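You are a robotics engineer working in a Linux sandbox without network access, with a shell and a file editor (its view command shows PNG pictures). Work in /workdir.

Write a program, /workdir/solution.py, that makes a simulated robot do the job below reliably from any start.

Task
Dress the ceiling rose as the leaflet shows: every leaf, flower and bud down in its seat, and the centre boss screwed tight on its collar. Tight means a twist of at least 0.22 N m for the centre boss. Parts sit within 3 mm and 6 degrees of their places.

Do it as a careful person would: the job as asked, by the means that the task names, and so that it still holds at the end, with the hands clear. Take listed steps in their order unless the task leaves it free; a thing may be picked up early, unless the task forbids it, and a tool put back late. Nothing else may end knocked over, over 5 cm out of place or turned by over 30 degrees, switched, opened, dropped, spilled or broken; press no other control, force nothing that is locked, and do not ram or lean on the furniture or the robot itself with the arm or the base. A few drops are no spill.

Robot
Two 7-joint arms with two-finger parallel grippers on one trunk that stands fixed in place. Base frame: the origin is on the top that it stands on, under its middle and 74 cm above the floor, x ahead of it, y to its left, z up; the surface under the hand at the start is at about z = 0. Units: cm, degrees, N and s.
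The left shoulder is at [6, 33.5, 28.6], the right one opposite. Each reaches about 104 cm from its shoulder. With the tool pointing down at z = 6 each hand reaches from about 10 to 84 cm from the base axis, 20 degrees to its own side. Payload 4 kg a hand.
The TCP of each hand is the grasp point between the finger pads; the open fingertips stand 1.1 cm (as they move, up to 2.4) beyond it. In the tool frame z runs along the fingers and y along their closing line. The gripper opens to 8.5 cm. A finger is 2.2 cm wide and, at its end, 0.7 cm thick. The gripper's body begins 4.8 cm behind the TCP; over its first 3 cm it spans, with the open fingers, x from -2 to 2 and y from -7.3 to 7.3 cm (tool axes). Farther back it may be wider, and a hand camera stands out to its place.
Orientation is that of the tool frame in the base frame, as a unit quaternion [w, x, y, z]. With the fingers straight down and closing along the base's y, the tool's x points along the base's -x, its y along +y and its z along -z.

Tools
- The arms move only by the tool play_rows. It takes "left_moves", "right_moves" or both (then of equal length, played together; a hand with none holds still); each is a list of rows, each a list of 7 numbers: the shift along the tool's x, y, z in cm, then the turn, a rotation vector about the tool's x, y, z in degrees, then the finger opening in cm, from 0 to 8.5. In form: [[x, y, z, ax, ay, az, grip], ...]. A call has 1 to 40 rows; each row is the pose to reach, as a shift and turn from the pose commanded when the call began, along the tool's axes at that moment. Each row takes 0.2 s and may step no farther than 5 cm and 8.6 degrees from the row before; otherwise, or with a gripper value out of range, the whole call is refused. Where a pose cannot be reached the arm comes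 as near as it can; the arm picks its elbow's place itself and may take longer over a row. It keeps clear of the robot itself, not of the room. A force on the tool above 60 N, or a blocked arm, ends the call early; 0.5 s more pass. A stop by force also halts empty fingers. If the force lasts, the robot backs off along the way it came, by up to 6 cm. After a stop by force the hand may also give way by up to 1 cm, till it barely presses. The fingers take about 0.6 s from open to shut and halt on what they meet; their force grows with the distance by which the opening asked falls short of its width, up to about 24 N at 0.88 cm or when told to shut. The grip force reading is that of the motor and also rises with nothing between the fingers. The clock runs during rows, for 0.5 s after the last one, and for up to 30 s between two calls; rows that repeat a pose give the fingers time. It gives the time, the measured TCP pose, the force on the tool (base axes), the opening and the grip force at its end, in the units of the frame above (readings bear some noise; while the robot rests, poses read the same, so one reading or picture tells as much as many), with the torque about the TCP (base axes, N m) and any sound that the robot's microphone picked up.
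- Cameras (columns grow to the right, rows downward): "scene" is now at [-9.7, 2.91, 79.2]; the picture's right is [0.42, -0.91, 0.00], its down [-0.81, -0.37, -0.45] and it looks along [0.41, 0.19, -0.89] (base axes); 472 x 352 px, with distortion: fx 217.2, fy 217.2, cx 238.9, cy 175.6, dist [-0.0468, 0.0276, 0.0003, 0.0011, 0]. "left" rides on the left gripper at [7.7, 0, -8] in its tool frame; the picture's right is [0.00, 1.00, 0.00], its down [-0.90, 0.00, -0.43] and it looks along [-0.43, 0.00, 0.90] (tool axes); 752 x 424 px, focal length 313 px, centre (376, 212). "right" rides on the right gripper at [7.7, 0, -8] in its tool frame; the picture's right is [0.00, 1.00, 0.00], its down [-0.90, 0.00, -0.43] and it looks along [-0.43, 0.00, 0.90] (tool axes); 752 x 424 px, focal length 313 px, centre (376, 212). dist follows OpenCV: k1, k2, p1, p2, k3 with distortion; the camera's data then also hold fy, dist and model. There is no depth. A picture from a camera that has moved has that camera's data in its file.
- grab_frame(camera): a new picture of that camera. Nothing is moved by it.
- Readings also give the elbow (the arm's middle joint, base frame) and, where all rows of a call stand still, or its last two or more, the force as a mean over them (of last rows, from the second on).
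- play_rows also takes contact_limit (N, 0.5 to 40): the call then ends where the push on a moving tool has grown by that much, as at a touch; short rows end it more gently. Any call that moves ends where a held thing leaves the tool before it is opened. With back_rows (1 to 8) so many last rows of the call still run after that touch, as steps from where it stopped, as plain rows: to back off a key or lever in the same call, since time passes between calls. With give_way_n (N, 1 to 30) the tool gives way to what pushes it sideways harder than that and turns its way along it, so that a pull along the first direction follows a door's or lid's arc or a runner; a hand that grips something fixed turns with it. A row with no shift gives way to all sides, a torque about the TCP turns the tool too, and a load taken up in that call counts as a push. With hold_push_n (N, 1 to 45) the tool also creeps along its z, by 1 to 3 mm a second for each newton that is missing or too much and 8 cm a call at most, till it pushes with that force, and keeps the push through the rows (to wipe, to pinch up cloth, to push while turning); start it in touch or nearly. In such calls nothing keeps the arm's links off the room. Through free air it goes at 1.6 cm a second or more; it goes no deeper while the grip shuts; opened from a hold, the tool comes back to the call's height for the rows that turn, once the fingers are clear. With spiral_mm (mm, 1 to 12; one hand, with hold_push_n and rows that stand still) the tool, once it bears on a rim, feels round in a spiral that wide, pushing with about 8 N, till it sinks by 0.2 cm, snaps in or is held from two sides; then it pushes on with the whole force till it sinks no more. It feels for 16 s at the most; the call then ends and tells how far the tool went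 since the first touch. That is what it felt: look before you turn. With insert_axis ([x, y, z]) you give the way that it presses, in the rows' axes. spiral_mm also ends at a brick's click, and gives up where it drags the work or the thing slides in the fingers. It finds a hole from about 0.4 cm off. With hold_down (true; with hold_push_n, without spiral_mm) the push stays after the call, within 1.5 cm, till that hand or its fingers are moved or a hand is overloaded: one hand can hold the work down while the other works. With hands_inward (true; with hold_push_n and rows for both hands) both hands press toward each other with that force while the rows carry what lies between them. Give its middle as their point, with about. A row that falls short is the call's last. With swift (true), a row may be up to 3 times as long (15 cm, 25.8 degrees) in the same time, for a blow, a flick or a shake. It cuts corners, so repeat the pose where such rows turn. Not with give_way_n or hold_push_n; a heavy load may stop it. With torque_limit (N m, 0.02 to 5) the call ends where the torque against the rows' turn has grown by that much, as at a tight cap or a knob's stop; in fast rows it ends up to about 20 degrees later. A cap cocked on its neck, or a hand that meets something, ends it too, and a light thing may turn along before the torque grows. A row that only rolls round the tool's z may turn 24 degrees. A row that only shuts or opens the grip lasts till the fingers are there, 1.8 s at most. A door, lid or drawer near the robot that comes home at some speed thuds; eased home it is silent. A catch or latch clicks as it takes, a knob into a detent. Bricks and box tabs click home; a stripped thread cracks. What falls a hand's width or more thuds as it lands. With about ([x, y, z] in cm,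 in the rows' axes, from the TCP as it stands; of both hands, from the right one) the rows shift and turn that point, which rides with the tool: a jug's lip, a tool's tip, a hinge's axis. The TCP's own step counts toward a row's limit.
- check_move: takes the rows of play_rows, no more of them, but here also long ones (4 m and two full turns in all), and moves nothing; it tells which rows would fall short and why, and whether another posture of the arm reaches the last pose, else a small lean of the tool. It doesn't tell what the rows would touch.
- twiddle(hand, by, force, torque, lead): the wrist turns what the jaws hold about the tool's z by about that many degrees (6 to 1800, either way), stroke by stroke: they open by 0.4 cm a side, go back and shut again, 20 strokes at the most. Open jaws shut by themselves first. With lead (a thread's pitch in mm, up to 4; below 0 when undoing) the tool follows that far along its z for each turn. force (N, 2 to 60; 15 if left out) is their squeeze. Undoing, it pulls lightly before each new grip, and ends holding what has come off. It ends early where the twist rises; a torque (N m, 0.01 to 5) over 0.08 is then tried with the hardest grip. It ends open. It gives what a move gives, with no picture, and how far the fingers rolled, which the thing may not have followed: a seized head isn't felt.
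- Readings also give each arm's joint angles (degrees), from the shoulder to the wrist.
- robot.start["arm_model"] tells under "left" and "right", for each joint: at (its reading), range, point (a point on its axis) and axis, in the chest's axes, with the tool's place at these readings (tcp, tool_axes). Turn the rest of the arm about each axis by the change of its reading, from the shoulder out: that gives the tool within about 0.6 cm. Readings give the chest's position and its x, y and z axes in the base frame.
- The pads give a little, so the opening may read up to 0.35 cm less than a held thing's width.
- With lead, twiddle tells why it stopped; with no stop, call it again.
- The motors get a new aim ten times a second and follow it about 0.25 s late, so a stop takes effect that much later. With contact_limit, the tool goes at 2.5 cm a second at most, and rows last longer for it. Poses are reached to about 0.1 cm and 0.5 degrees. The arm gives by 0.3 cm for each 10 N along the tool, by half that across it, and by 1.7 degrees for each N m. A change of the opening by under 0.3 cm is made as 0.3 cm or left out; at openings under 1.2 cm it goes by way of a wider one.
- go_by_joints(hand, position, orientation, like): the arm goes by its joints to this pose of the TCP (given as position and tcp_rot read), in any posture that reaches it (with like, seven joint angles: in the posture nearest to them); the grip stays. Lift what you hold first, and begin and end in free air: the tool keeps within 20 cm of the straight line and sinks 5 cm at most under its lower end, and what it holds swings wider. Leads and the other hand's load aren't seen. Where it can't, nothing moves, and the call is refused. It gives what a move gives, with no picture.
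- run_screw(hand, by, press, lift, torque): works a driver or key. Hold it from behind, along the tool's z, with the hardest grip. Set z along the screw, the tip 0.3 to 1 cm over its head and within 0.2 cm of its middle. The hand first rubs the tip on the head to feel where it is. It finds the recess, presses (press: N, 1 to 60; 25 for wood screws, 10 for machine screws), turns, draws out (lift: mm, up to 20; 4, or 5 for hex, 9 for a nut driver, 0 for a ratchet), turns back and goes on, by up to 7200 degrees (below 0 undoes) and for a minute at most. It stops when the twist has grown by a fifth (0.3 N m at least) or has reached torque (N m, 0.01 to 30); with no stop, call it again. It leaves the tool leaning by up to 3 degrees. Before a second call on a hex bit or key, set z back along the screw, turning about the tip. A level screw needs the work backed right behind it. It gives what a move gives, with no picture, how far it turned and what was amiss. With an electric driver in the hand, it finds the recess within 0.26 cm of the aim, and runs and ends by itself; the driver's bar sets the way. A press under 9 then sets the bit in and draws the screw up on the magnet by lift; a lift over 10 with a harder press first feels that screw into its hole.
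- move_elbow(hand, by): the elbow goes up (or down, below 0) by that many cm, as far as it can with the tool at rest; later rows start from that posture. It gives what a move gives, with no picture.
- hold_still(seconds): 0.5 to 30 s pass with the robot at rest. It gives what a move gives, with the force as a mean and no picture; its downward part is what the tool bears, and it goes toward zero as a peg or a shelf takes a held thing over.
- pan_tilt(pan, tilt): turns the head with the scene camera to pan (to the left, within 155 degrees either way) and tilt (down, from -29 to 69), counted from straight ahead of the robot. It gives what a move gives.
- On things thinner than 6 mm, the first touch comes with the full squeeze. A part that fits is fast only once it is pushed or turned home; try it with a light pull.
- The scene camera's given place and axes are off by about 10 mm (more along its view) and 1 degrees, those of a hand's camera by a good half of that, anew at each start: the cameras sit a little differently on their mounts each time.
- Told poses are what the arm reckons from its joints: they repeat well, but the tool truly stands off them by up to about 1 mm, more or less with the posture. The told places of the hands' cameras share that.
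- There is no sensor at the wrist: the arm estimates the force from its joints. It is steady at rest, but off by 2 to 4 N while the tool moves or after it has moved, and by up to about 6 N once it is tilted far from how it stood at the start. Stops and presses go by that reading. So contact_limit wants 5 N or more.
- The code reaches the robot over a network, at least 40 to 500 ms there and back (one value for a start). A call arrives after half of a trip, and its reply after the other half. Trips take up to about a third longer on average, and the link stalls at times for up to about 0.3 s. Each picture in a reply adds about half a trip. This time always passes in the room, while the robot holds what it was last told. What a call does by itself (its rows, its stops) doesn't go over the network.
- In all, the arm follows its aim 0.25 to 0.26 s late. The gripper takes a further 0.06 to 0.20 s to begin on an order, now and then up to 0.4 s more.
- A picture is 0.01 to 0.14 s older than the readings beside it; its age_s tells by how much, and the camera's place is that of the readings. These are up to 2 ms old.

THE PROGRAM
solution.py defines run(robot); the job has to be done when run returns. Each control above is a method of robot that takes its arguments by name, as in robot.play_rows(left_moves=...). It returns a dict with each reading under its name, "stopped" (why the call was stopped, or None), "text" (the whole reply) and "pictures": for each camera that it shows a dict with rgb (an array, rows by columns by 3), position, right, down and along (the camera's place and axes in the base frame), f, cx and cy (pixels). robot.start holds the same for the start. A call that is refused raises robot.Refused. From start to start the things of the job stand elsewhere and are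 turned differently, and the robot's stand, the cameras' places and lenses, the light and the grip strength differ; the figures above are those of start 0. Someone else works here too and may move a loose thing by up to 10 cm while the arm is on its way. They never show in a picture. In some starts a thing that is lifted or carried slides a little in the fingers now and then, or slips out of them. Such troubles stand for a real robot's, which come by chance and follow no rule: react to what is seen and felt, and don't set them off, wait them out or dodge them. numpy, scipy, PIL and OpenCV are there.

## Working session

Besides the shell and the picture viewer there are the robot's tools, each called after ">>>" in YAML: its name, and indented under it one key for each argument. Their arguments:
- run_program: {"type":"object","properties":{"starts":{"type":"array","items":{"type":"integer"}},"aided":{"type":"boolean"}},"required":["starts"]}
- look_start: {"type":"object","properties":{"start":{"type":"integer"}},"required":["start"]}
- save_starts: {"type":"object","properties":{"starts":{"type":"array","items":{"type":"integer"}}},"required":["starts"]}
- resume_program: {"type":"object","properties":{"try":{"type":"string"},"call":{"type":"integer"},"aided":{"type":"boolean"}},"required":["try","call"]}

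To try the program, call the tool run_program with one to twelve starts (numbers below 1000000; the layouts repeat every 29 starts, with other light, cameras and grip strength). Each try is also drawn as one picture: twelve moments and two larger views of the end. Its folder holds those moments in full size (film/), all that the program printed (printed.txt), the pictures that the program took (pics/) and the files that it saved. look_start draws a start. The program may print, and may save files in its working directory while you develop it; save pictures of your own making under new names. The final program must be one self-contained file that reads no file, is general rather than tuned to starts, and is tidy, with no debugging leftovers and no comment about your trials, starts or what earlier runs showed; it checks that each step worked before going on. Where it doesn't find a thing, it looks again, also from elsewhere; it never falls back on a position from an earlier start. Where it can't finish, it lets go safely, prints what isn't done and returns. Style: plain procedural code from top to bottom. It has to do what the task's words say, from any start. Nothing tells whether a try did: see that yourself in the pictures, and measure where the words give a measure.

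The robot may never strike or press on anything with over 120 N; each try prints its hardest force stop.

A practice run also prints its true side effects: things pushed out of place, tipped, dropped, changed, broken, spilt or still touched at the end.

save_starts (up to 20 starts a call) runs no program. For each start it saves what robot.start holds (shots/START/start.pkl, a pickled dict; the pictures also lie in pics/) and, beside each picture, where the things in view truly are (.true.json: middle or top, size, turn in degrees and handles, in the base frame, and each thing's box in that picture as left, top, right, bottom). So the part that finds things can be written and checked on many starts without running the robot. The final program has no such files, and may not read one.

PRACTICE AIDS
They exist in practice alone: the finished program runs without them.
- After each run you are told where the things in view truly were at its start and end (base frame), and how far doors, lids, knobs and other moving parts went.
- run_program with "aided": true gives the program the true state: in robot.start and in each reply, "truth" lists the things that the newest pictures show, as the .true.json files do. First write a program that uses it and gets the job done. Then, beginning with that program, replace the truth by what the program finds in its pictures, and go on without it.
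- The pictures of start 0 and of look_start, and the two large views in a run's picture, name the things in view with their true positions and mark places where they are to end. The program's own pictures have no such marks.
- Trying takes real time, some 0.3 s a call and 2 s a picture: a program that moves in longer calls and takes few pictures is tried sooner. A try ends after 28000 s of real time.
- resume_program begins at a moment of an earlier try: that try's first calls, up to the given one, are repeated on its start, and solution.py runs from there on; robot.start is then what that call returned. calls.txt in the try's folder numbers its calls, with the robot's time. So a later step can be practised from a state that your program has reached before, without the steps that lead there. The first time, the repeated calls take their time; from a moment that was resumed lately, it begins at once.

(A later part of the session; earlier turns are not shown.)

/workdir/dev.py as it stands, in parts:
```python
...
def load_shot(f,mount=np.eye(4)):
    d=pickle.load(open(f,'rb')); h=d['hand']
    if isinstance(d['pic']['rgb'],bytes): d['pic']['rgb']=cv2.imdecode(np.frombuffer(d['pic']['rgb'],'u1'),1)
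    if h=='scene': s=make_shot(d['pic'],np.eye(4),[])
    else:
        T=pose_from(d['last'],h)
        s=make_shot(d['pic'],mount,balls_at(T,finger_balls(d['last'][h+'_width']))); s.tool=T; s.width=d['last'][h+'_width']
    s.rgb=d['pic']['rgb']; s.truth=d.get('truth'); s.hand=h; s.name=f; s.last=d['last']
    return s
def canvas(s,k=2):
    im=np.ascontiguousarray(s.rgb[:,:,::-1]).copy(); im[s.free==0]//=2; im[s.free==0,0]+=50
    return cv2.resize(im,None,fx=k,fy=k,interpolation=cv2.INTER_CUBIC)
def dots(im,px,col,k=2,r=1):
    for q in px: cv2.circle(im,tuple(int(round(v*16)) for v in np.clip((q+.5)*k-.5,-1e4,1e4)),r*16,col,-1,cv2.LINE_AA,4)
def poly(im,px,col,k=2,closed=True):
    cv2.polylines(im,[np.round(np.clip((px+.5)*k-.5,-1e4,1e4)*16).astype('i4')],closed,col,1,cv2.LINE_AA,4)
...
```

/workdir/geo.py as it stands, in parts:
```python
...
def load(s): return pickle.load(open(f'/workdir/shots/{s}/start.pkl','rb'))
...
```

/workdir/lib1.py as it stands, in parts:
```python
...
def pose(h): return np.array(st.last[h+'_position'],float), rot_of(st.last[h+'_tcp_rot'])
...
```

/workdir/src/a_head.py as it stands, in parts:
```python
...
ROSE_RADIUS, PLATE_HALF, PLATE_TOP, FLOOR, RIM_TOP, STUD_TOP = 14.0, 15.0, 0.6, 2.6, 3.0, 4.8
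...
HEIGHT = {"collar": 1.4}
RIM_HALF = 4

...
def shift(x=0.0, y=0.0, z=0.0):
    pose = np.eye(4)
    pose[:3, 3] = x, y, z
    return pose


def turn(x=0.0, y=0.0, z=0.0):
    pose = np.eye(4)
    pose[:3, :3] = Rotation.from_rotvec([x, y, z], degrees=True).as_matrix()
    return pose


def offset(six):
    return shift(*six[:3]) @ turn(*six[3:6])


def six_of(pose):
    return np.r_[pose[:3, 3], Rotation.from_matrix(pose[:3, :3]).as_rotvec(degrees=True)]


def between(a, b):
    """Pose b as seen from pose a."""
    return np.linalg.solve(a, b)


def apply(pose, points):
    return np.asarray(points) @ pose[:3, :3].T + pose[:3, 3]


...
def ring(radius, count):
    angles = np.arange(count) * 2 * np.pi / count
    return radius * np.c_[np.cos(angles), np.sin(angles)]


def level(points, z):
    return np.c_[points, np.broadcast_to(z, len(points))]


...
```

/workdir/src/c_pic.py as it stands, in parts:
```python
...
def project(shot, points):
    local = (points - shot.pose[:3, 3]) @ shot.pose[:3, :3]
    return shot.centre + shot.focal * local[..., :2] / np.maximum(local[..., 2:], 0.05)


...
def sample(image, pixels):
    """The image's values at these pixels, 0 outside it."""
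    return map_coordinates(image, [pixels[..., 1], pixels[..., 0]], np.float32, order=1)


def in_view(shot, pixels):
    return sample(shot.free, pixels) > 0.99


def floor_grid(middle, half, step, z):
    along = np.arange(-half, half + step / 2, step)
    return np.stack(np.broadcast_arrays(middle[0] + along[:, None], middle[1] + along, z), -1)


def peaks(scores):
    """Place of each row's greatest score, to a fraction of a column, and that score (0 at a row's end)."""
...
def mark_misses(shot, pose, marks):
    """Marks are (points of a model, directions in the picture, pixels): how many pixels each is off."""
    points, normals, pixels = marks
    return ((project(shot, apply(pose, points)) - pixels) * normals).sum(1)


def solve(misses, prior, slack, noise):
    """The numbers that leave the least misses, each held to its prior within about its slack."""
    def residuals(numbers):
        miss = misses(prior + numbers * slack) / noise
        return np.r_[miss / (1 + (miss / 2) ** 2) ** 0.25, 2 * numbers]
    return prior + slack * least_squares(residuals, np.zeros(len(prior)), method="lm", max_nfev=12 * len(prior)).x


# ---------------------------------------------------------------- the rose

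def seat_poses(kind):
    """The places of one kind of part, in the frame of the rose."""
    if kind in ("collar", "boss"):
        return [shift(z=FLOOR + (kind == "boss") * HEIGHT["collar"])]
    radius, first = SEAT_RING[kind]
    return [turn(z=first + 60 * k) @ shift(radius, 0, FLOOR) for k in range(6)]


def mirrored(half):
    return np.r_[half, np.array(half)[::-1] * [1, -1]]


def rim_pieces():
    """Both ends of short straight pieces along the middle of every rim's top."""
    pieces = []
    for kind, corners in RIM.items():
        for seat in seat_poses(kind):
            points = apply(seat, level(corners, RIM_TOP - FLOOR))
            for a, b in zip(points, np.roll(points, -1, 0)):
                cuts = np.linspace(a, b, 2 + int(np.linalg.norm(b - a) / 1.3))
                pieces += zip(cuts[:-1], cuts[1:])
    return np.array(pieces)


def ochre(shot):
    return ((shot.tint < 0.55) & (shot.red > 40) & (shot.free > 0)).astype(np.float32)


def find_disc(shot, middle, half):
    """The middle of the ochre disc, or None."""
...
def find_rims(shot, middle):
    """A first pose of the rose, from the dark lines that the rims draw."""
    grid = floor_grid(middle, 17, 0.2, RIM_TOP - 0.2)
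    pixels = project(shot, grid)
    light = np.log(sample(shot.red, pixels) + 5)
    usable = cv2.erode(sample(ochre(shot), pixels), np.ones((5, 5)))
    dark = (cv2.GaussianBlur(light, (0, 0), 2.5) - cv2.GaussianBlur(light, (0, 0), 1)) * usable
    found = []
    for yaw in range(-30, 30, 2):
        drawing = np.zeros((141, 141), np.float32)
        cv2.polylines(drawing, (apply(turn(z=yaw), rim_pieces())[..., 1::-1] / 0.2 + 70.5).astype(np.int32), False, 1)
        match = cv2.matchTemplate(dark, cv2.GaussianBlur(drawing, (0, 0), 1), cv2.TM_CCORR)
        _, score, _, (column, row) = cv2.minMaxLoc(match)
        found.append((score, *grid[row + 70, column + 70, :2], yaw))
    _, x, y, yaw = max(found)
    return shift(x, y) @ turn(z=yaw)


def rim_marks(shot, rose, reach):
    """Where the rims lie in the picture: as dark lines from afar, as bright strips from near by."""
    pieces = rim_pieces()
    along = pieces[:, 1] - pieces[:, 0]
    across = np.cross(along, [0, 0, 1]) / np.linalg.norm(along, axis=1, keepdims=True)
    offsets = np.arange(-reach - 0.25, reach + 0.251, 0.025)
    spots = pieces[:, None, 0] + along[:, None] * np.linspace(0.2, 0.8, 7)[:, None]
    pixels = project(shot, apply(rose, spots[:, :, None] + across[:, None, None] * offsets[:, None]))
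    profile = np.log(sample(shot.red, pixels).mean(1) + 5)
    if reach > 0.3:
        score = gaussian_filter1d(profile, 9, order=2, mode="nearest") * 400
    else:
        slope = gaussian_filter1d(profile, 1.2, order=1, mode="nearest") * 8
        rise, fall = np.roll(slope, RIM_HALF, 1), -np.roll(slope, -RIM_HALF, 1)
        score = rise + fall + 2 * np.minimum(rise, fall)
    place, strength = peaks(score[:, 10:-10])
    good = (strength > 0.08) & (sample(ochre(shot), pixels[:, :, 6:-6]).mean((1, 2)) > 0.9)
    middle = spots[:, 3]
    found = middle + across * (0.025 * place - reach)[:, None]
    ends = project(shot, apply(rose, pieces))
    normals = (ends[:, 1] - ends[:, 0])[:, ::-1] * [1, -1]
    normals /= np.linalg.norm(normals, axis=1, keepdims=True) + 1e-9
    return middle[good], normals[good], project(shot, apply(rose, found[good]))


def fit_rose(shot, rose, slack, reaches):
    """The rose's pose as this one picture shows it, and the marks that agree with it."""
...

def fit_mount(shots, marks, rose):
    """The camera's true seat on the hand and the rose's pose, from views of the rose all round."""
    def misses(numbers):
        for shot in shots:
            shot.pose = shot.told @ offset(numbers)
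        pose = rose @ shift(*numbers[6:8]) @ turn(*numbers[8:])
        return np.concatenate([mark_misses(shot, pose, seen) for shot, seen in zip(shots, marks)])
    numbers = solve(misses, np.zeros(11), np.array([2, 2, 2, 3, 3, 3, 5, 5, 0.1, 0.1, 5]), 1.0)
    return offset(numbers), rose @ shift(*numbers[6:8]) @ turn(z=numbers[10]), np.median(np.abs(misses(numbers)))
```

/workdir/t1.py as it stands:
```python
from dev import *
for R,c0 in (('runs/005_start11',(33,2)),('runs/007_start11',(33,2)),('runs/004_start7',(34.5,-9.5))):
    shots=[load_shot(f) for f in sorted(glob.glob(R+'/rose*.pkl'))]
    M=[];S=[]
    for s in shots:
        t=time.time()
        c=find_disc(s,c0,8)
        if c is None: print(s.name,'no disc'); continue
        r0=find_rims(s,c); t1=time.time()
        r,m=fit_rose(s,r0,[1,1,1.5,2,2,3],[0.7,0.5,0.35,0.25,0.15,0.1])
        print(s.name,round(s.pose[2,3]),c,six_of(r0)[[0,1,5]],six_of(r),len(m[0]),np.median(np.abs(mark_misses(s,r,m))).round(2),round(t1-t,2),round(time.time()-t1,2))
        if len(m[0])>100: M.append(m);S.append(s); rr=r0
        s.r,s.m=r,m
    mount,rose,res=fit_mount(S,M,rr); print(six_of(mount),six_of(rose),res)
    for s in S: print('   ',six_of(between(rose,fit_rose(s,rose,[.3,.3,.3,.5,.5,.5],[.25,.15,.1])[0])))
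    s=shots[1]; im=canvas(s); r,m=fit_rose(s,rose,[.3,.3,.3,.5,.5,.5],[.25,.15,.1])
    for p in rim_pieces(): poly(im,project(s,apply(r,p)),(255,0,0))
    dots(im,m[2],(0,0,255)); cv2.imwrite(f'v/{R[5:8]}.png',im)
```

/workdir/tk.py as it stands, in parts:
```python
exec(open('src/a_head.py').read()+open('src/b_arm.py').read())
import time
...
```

View /workdir/v/005.png

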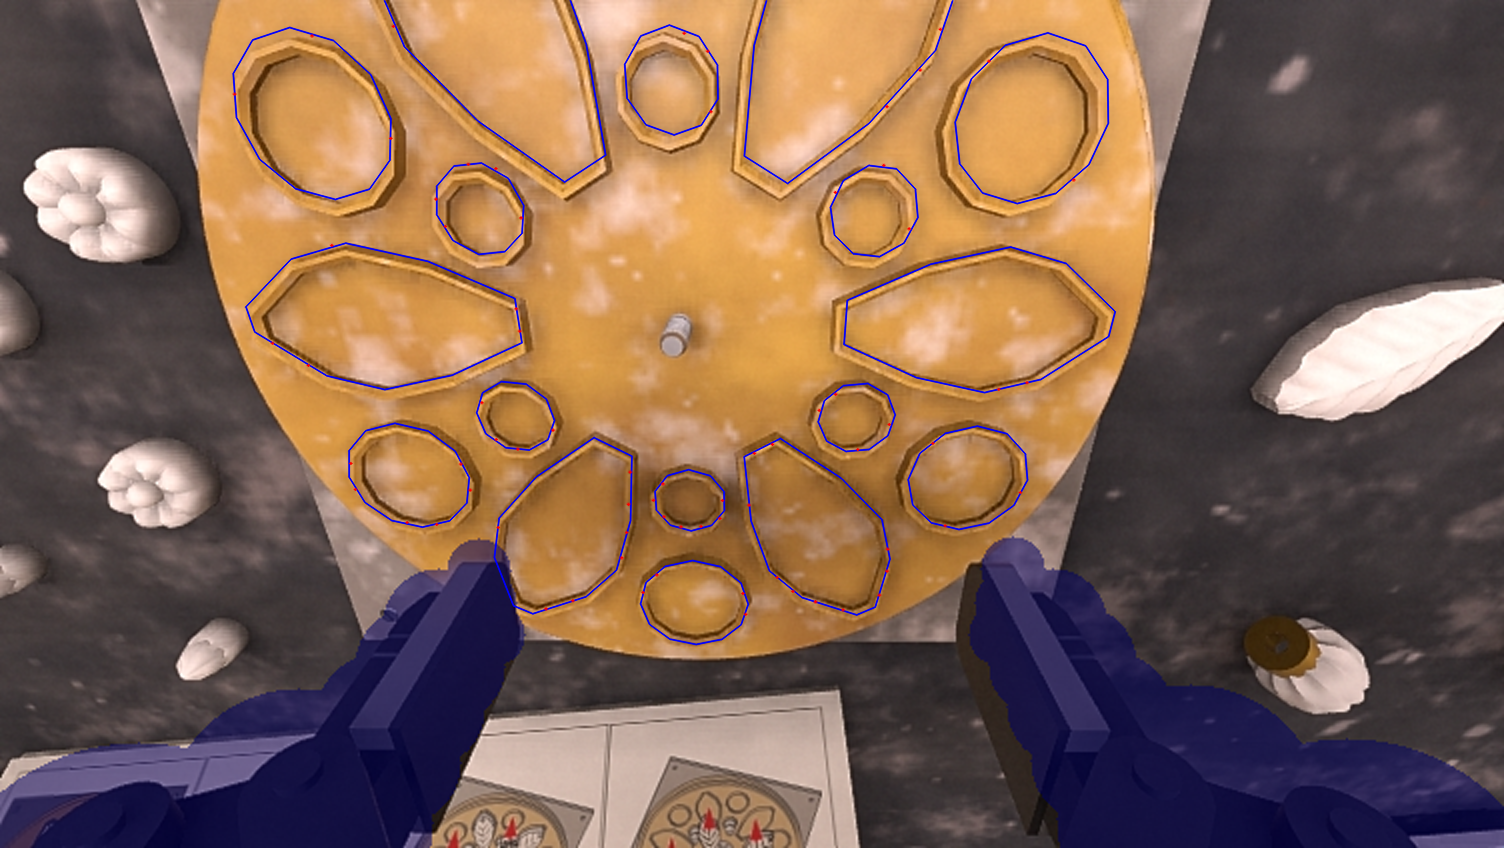

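```bash
cd /workdir; cat > t2.py <<'E'
from dev import *
import matplotlib
E
python3 -c "import matplotlib" 2>&1; cat > t2.py <<'E'
from dev import *
c=np.load('c11.npy'); mount=offset(np.r_[c[:3],np.degrees(c[3:6])])
shots=[load_shot(f,mount) for f in sorted(glob.glob('runs/005_start11/rose*.pkl'))]
rose=shift(34.16,-0.02,-0.15)
rows=[]
for s in shots:
    r,m=fit_rose(s,rose,[.1,.1,.1,.3,.3,.3],[.15,.1,.1])
    print(s.name,six_of(r),len(m[0]),np.median(np.abs(mark_misses(s,r,m))).round(2))
    if s.pose[2,3]>22: continue
    pieces = rim_pieces()
    along = pieces[:, 1] - pieces[:, 0]
    across = np.cross(along, [0, 0, 1]) / np.linalg.norm(along, axis=1, keepdims=True)
    mid=apply(r,pieces.mean(1)); d=s.pose[:3,3]-mid
    tan=(d*across).sum(1)/d[:,2]; across*=np.sign(tan)[:,None]; tan=np.abs(tan)
    offsets=np.arange(-.8,.81,.025)
    spots = pieces[:, None, 0] + along[:, None] * np.linspace(0.2, 0.8, 7)[:, None]
    px = project(s, apply(r, spots[:, :, None] + across[:, None, None] * offsets[:, None]))
    pr=np.log(sample(s.red,px).mean(1)+5); ok=in_view(s,px).all((1,2))&(np.abs(np.linalg.norm(pieces.mean(1)[:,:2],axis=1)-9)<3.5)
    rows+=[(t,p-p[[0,-1]].mean()) for t,p in zip(tan[ok],pr[ok])]
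rows.sort(key=lambda a:a[0]); T=np.array([a[0] for a in rows]); P=np.array([a[1] for a in rows])
im=cv2.resize(np.clip(180+P*300,0,255).astype('u1'),(650,900),interpolation=cv2.INTER_NEAREST)
g=np.zeros((900,650),'u1')
for i,(a,b) in enumerate([(0,.07),(.07,.2),(.2,.4),(.4,.6),(.6,1)]):
    p=np.median(P[(T>=a)&(T<b)],0); cv2.polylines(g,[np.c_[np.arange(65)*10+5,60+i*165-p*300].astype('i4')],False,255); print(a,b,p[16:60:2].round(2))
for x in (285,325,365): cv2.line(g,(x,0),(x,900),100)
cv2.imwrite('v/a.png',np.hstack([im,g]))
E
export OMP_NUM_THREADS=1; python3 t2.py
```

```text
Traceback (most recent call last):
  File "<string>", line 1, in <module>
    import matplotlib
ModuleNotFoundError: No module named 'matplotlib'
runs/005_start11/rose00.pkl [34.1    0.031  0.035 -0.182  0.138  0.141] 208 0.28
runs/005_start11/rose01.pkl [34.112  0.009  0.011 -0.125  0.603  0.033] 169 0.51
runs/005_start11/rose02.pkl [34.048 -0.011  0.044  0.093  0.35   0.197] 144 0.41
runs/005_start11/rose03.pkl [34.106  0.002 -0.077 -0.282  0.894  0.232] 156 0.48
runs/005_start11/rose04.pkl [34.149  0.075  0.019  0.185 -0.047  0.094] 194 0.44
runs/005_start11/rose05.pkl [34.125 -0.026 -0.056 -0.222 -0.283  0.122] 131 0.44
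runs/005_start11/rose06.pkl [34.101  0.015 -0.118 -0.69  -0.466  0.105] 113 0.44
runs/005_start11/rose07.pkl [34.121  0.01  -0.079  0.996 -0.214 -0.052] 164 0.49
runs/005_start11/rose08.pkl [34.063 -0.026 -0.01   0.591  0.168  0.064] 199 0.4
runs/005_start11/rose09.pkl [34.132 -0.011  0.025 -0.081  0.004  0.103] 193 0.33
runs/005_start11/rose10.pkl [34.125 -0.001 -0.037  0.438  0.391 -0.037] 165 0.47
runs/005_start11/rose11.pkl [34.156  0.015  0.015  0.046 -0.062  0.05 ] 166 0.42
runs/005_start11/rose12.pkl [34.109  0.012  0.013  0.098  0.241  0.014] 195 0.39
0 0.07 [-0.09 -0.1  -0.11 -0.13 -0.16 -0.16 -0.08  0.02  0.06  0.02 -0.08 -0.17 -0.17 -0.16 -0.13 -0.12 -0.11 -0.09 -0.07 -0.05 -0.03 -0.02]
0.07 0.2 [-0.09 -0.11 -0.12 -0.12 -0.12 -0.11 -0.04  0.02  0.04  0.01 -0.1  -0.2  -0.24 -0.24 -0.18 -0.14 -0.13 -0.11 -0.09 -0.07 -0.05 -0.04]
0.2 0.4 [-0.04 -0.06 -0.06 -0.06 -0.06 -0.05 -0.01  0.02  0.04 -0.   -0.13 -0.26 -0.3  -0.35 -0.33 -0.22 -0.16 -0.14 -0.12 -0.1  -0.08 -0.06]
0.4 0.6 [-0.01 -0.02 -0.02 -0.02 -0.01 -0.    0.01  0.02  0.01 -0.04 -0.13 -0.22 -0.29 -0.37 -0.41 -0.38 -0.25 -0.16 -0.13 -0.11 -0.09 -0.07]
0.6 1 [ 0.02  0.02  0.02  0.03  0.03  0.04  0.05  0.05  0.03 -0.02 -0.11 -0.2  -0.28 -0.34 -0.4  -0.42 -0.42 -0.38 -0.26 -0.16 -0.11 -0.09]
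```

View /workdir/v/a.png

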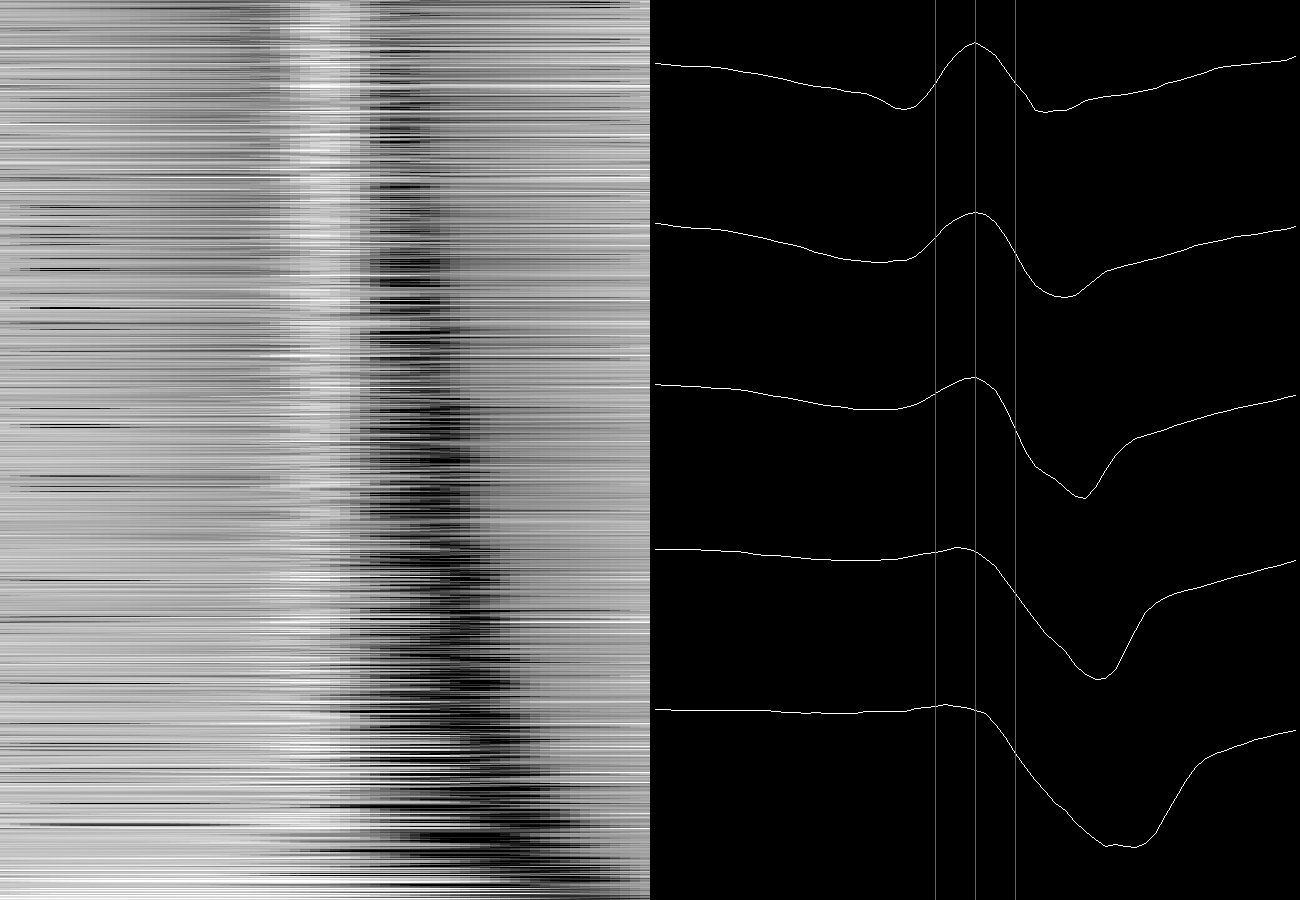

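```bash
cd /workdir; python3 - <<'E'
s=open('src/c_pic.py').read()
a=s.index('def rim_pieces'); b=s.index('def ochre')
s=s[:a]+'''def rim_pieces():
    """Both ends of short straight pieces along the middle of every rim's top, and each piece's seat number."""
    pieces, owners = [], []
    for number, (kind, seat) in enumerate((kind, seat) for kind in RIM for seat in seat_poses(kind)):
        points = apply(seat, level(RIM[kind], RIM_TOP - FLOOR))
        for a, b in zip(points, np.roll(points, -1, 0)):
            cuts = np.linspace(a, b, 2 + int(np.linalg.norm(b - a) / 1.3))
            pieces += zip(cuts[:-1], cuts[1:])
            owners += [number] * (len(cuts) - 1)
    return np.array(pieces), np.array(owners)


'''+s[b:]
s=s.replace("apply(turn(z=yaw), rim_pieces())","apply(turn(z=yaw), rim_pieces()[0])")
a=s.index('def rim_marks'); b=s.index('def fit_mount')
s=s[:a]+'''def rim_shading(offsets, slant):
    """How the brightness runs across a rim: its top, the wall that faces the camera, the shade at its foot."""
    wall = slant[:, None] * (RIM_TOP - FLOOR)
    before, behind = offsets - RIM_HALF_WIDTH, -offsets - RIM_HALF_WIDTH
    floor = -0.24 * np.exp(-np.where(offsets > 0, before - wall, behind + wall).clip(0) / 0.3)
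    on_wall = -0.2 - 0.28 * before / (wall + 0.05)
    return np.where(np.abs(offsets) < RIM_HALF_WIDTH, 0, np.where((before > 0) & (before < wall), on_wall, floor))


def rim_marks(shot, rose, reach):
    """Where the rims lie in the picture. Over a wide reach all pieces of a seat decide together."""
    step, span, steps = 0.025, 24, round(reach / 0.025)
    pieces, owners = rim_pieces()
    along, middle = pieces[:, 1] - pieces[:, 0], pieces.mean(1)
    across = np.cross(along, [0, 0, 1]) / np.linalg.norm(along, axis=1, keepdims=True)
    sight = between(rose, shot.pose)[:3, 3] - middle
    slant = (sight * across).sum(1) / sight[:, 2]
    across *= np.where(slant < 0, -1, 1)[:, None]
    spots = middle[:, None] + along[:, None] * np.linspace(-0.3, 0.3, 7)[:, None]
    offsets = np.arange(-span - steps, span + steps + 1) * step
    pixels = project(shot, apply(rose, spots[:, :, None] + across[:, None, None] * offsets[:, None]))
    seen = gaussian_filter1d(np.log(sample(shot.red, pixels).mean(1) + 5), 1, order=1, mode="nearest").clip(-0.1, 0.1)
    fine = rim_shading(np.arange(-5 * span, 5 * span + 1) * step / 5, np.abs(slant))
    wanted = gaussian_filter1d(fine, 10, order=1, mode="nearest")[:, ::5]
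    wanted /= np.linalg.norm(wanted, axis=1, keepdims=True)
    scores = np.einsum("pok,pk->po", np.lib.stride_tricks.sliding_window_view(seen, 2 * span + 1, 1), wanted)
    clear = sample(ochre(shot), pixels[:, :, steps + 10:-steps - 10]).mean((1, 2)) > 0.8
    place, strength = peaks(scores)
    if reach > 0.15:
        moves = floor_grid((0, 0), 0.7 * reach, 2 * step, 0).reshape(-1, 3)
        for members in ((owners == number) & clear for number in np.unique(owners)):
            columns = (across[members] @ moves.T / step + steps).round().astype(int)
            votes = np.take_along_axis(scores[members], columns, 1).sum(0)
            place[members], strength[members] = columns[:, votes.argmax()], votes.max() / (members.sum() + 6)
    good = clear & (strength > 0.025)
    ends = project(shot, apply(rose, pieces[good]))
    normals = (ends[:, 1] - ends[:, 0])[:, ::-1] * [1, -1]
    found = middle + across * ((place - steps) * step)[:, None]
    return middle[good], normals / np.linalg.norm(normals, axis=1, keepdims=True), project(shot, apply(rose, found[good]))


def fit_rose(shot, rose, slack, reaches):
    """The rose's pose as this one picture shows it, and the marks that agree with it."""
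    change = np.zeros(6)
    for reach in reaches:
        marks = rim_marks(shot, rose @ offset(change), reach)
        change = solve(lambda six: mark_misses(shot, rose @ offset(six), marks), change, slack, 0.3 + 3 * reach)
    agree = np.abs(mark_misses(shot, rose @ offset(change), marks)) < 1.5
    return rose @ offset(change), tuple(column[agree] for column in marks)


'''+s[b:]
a=s.index('def solve'); b=s.index('# ---------------------------------------------------------------- the rose')
s=s[:a]+'''def solve(misses, first, slack, noise):
    """The numbers that leave the least misses, each held to zero within about its slack."""
    slack = np.array(slack, float)

    def residuals(scaled):
        miss = misses((scaled - 1) * slack) / noise
        return np.r_[miss / (1 + (miss / 2) ** 2) ** 0.25, 2 * (scaled - 1)]
    return (least_squares(residuals, first / slack + 1, method="lm", ftol=1e-4, diff_step=1e-4).x - 1) * slack


'''+s[b:]
open('src/c_pic.py','w').write(s)
s=open('src/a_head.py').read().replace("RIM_HALF = 4","RIM_HALF_WIDTH = 0.1"); open('src/a_head.py','w').write(s)
s=open('dev.py').read().replace("h=d['hand']","h=d.get('hand','left')"); open('dev.py','w').write(s)
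s=open('t1.py').read().replace("[0.7,0.5,0.35,0.25,0.15,0.1]","[1.0,0.5,0.25,0.1,0.1]").replace("[.25,.15,.1]","[.5,.25,.1,.1]").replace("rim_pieces():","rim_pieces()[0]:"); open('t1.py','w').write(s)
E
export OMP_NUM_THREADS=1; python3 t1.py
```

```text
runs/005_start11/rose00.pkl 33 [34.5  0. ] [34.3 -0.   0. ] [34.496 -0.156 -0.296  0.374  0.153  0.175] 221 0.26 0.13 0.13
runs/005_start11/rose01.pkl 21 [34.5  0. ] [34.5  0.2  0. ] [34.584 -0.235 -0.361  0.208 -0.197  0.17 ] 187 0.39 0.14 0.12
runs/005_start11/rose02.pkl 18 [35.  -0.5] [34.2 -0.3  0. ] [34.594 -0.282 -0.085  0.182 -0.374  0.273] 170 0.41 0.13 0.11
runs/005_start11/rose03.pkl 21 [34.5  0.5] [34.5 -0.1  0. ] [34.569  0.245 -0.351  0.01   0.195  0.212] 170 0.36 0.12 0.1
runs/005_start11/rose04.pkl 25 [34.5  0.5] [34.7  0.5  0. ] [34.475  0.172 -0.545  0.24   0.183  0.028] 199 0.35 0.13 0.11
runs/005_start11/rose05.pkl 21 [34.   0.5] [34.4  0.1  0. ] [34.122  0.463 -0.357 -0.164  0.128  0.158] 166 0.34 0.13 0.11
runs/005_start11/rose06.pkl 18 [34.  1.] [34.2  0.2  0. ] [34.095  0.523 -0.075  0.094  0.269  0.296] 157 0.48 0.14 0.11
runs/005_start11/rose07.pkl 21 [33.5  0. ] [34.1  0.2  0. ] [33.696  0.209 -0.371 -0.331 -0.137  0.139] 179 0.33 0.13 0.11
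runs/005_start11/rose08.pkl 26 [33.5  0. ] [34.1  0.2  0. ] [33.781  0.164 -0.515 -0.342 -0.276 -0.004] 199 0.33 0.13 0.11
runs/005_start11/rose09.pkl 33 [34.  0.] [34.2  0.2  0. ] [33.752  0.191 -0.303 -0.11  -0.209  0.102] 215 0.23 0.14 0.12
runs/005_start11/rose10.pkl 21 [33.5 -0.5] [34.1 -0.1  0. ] [33.729 -0.272 -0.352 -0.131 -0.324  0.05 ] 190 0.37 0.13 0.12
runs/005_start11/rose11.pkl 18 [33.5 -0.5] [33.9  0.1  0. ] [33.714 -0.282 -0.099 -0.269 -0.139  0.172] 174 0.37 0.13 0.1
runs/005_start11/rose12.pkl 25 [34.  -0.5] [34.2 -0.1  0. ] [33.98  -0.449 -0.389  0.151 -0.373  0.104] 213 0.33 0.13 0.11
[ 0.344 -0.222 -0.486  0.035 -0.315  0.078] [34.125 -0.008  0.     0.     0.    -0.069] 0.4575855306440178
    [-0.065  0.017  0.046  0.088  0.124  0.031]
    [ 0.024  0.    -0.009 -0.034 -0.136  0.035]
    [-0.071 -0.041  0.045  0.044 -0.247  0.052]
    [ 0.025 -0.002 -0.004 -0.125 -0.006  0.076]
    [ 0.043  0.068 -0.055 -0.    -0.019  0.001]
    [-0.    -0.011 -0.016 -0.056 -0.09   0.023]
    [ 0.019 -0.048  0.053  0.124  0.105  0.066]
    [-0.013 -0.016 -0.04  -0.078 -0.153  0.001]
    [-0.067 -0.036 -0.059 -0.034 -0.235 -0.042]
    [ 0.044  0.026  0.021  0.109 -0.162 -0.041]
    [ 0.007 -0.016 -0.022 -0.001 -0.113 -0.081]
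    [ 0.045  0.064  0.03  -0.158 -0.026 -0.056]
    [-0.019  0.01  -0.055  0.093 -0.099 -0.045]
runs/007_start11/rose00.pkl 33 [35.  0.] [34.6  0.2  0. ] [34.61   0.06   0.177 -0.527  0.383 -0.189] 213 0.22 0.13 0.11
runs/007_start11/rose01.pkl 21 [35.5  0. ] [34.7  0.2  0. ] [34.703  0.171  0.089 -0.599 -0.018 -0.19 ] 192 0.35 0.13 0.11
runs/007_start11/rose02.pkl 18 [35.5  0. ] [34.7  0.2  0. ] [34.472  0.177  0.427 -0.469 -0.296 -0.591] 165 0.46 0.13 0.1
runs/007_start11/rose03.pkl 21 [34.5 -1. ] [34.5 -0.4  0. ] [34.407 -0.52   0.044 -0.217  0.612 -0.256] 192 0.41 0.13 0.11
runs/007_start11/rose04.pkl 25 [34.5 -1. ] [34.7 -0.8  0. ] [34.388 -0.573 -0.264 -0.038  0.69   0.12 ] 204 0.32 0.13 0.11
runs/007_start11/rose05.pkl 21 [33.5 -1. ] [33.9 -0.6  0. ] [33.677 -0.63   0.092  0.565  0.615 -0.281] 190 0.37 0.13 0.11
runs/007_start11/rose06.pkl 18 [33.  -1.5] [33.6 -0.7  0. ] [33.743 -0.492  0.38   0.203  0.636 -0.583] 157 0.41 0.13 0.1
runs/007_start11/rose07.pkl 21 [32.5  0. ] [33.3 -0.   0. ] [33.19  -0.016  0.062  0.929 -0.013 -0.251] 185 0.35 0.13 0.1
runs/007_start11/rose08.pkl 26 [32.5  0. ] [33.5 -0.   0. ] [33.156  0.048 -0.173  0.923 -0.138  0.012] 212 0.32 0.13 0.1
runs/007_start11/rose09.pkl 21 [33.5  1.5] [33.7  0.5  0. ] [33.504  0.672  0.07   0.565 -0.641 -0.214] 198 0.38 0.13 0.1
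[-0.372 -0.649 -0.235  0.157  0.666  0.288] [33.943  0.075  0.     0.     0.    -0.22 ] 0.4885546159223425
    [-0.095  0.029  0.064  0.098  0.314  0.03 ]
    [ 0.017 -0.008  0.009  0.105  0.127  0.045]
    [-0.113  0.001  0.046  0.159 -0.127 -0.045]
    [ 0.007 -0.    -0.031  0.247  0.054 -0.011]
    [ 0.039 -0.057 -0.02   0.337  0.133  0.058]
    [ 0.017 -0.011  0.011  0.312 -0.078 -0.031]
    [ 0.032  0.042 -0.002  0.011  0.005 -0.03 ]
    [-0.009  0.007 -0.02   0.192 -0.157  0.002]
    [-0.052  0.027  0.007  0.205 -0.187  0.008]
    [ 0.021  0.002 -0.012  0.064 -0.089  0.034]
runs/004_start7/rose0.pkl 26 [34.  -9.5] [34.2 -9.7  2. ] [33.878 -9.41  -0.22   0.244  0.347  1.055] 187 0.32 0.13 0.1
runs/004_start7/rose1.pkl 18 [34.  -9.5] [33.6 -9.5  0. ] [33.944 -9.391 -0.173  0.331  0.267  1.081] 163 0.43 0.13 0.1
runs/004_start7/rose2.pkl 15 [34.  -9.5] [33.6 -9.7  0. ] [33.949 -9.369 -0.138  0.221  0.16   0.976] 124 0.47 0.13 0.11
[ 2.293 -0.484 -0.363 -0.382 -0.83   1.356] [33.472 -7.295  0.     0.     0.    -0.548] 0.39246385424075314
    [ 0.003 -0.002 -0.071  0.066 -0.002  0.022]
    [ 0.02  -0.012 -0.023  0.153 -0.111  0.048]
    [-0.019  0.015  0.015  0.049 -0.191 -0.049]
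```

```bash
cd /workdir; cat > t3.py <<'E'
from dev import *
import dev
S=[]
for R,c0 in (('runs/005_start11',(33,2)),('runs/007_start11',(33,2)),('runs/004_start7',(34.5,-9.5))):
    for f in sorted(glob.glob(R+'/rose*.pkl')):
        s=load_shot(f)
        if s.pose[2,3]>27: continue
        s.r,m=fit_rose(s,find_rims(s,find_disc(s,c0,8)),[1,1,1.5,2,2,3],[1.0,0.5,0.25,0.1,0.1]); S.append(s)
half=RIM['leaf'][:5].copy(); rb,rf=1.25,2.04; cb=cf=0
def build(x):
    return {'bud':ring(x[0],10)+[x[1],0],'flower':ring(x[2],12)+[x[3],0],'leaf':mirrored(x[4:14].reshape(5,2))}
x=np.r_[rb,0,rf,0,half.ravel()]
for it in range(5):
    RIM.update(build(x)); P0=rim_pieces()[0].mean(1)
    J=[]
    for k in range(14):
        y=x.copy(); y[k]+=1e-4; RIM.update(build(y)); J.append((rim_pieces()[0].mean(1)-P0)/1e-4)
    J=np.array(J); RIM.update(build(x)); A=[];b=[]
    for s in S:
        s.r,m=fit_rose(s,s.r,[1,1,1.5,2,2,3],[0.125,0.1])
        idx=np.linalg.norm(m[0][:,None]-P0,axis=2).argmin(1)
        r0=mark_misses(s,s.r,m)
        A.append(np.stack([(mark_misses(s,s.r,(m[0]+1e-3*J[k][idx],m[1],m[2]))-r0)/1e-3 for k in range(14)],1)); b.append(r0)
    A=np.vstack(A);b=np.concatenate(b); w=1/np.sqrt(1+(b/.6)**2)
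    x=x-np.linalg.lstsq(A*w[:,None],b*w,rcond=None)[0]; print(len(b),np.median(np.abs(b)).round(3),x)
RIM.update(build(x))
s=load_shot('runs/008_start11/c5.pkl',offset([0.344,-0.222,-0.486,0.035,-0.315,0.078])); r,m=fit_rose(s,shift(34.12,0),[.3,.3,.3,.5,.5,.5],[.5,.25,.1,.1]); print(six_of(r),len(m[0]))
im=canvas(s)
for p in rim_pieces()[0]: poly(im,project(s,apply(r,p)),(255,0,0))
dots(im,m[2],(0,0,255),r=2); cv2.imwrite('v/a.png',im)
E
export OMP_NUM_THREADS=1; python3 t3.py
```

```text
4187 0.372 [ 1.242  0.007  2.03   0.002 -4.054  0.691 -1.684  1.771  0.544  2.275  2.289  1.819  4.047  0.387]
4439 0.324 [ 1.238  0.008  2.025  0.002 -4.059  0.692 -1.686  1.772  0.532  2.277  2.296  1.827  4.043  0.386]
4442 0.314 [ 1.236  0.007  2.022  0.003 -4.06   0.693 -1.686  1.773  0.527  2.278  2.297  1.832  4.041  0.387]
4456 0.316 [ 1.234  0.006  2.021  0.003 -4.06   0.693 -1.686  1.773  0.525  2.278  2.297  1.836  4.041  0.387]
4468 0.321 [ 1.232  0.004  2.02   0.004 -4.06   0.693 -1.686  1.773  0.524  2.278  2.296  1.839  4.042  0.387]
[34.148 -0.017  0.061 -0.034 -0.283 -0.021] 92
```

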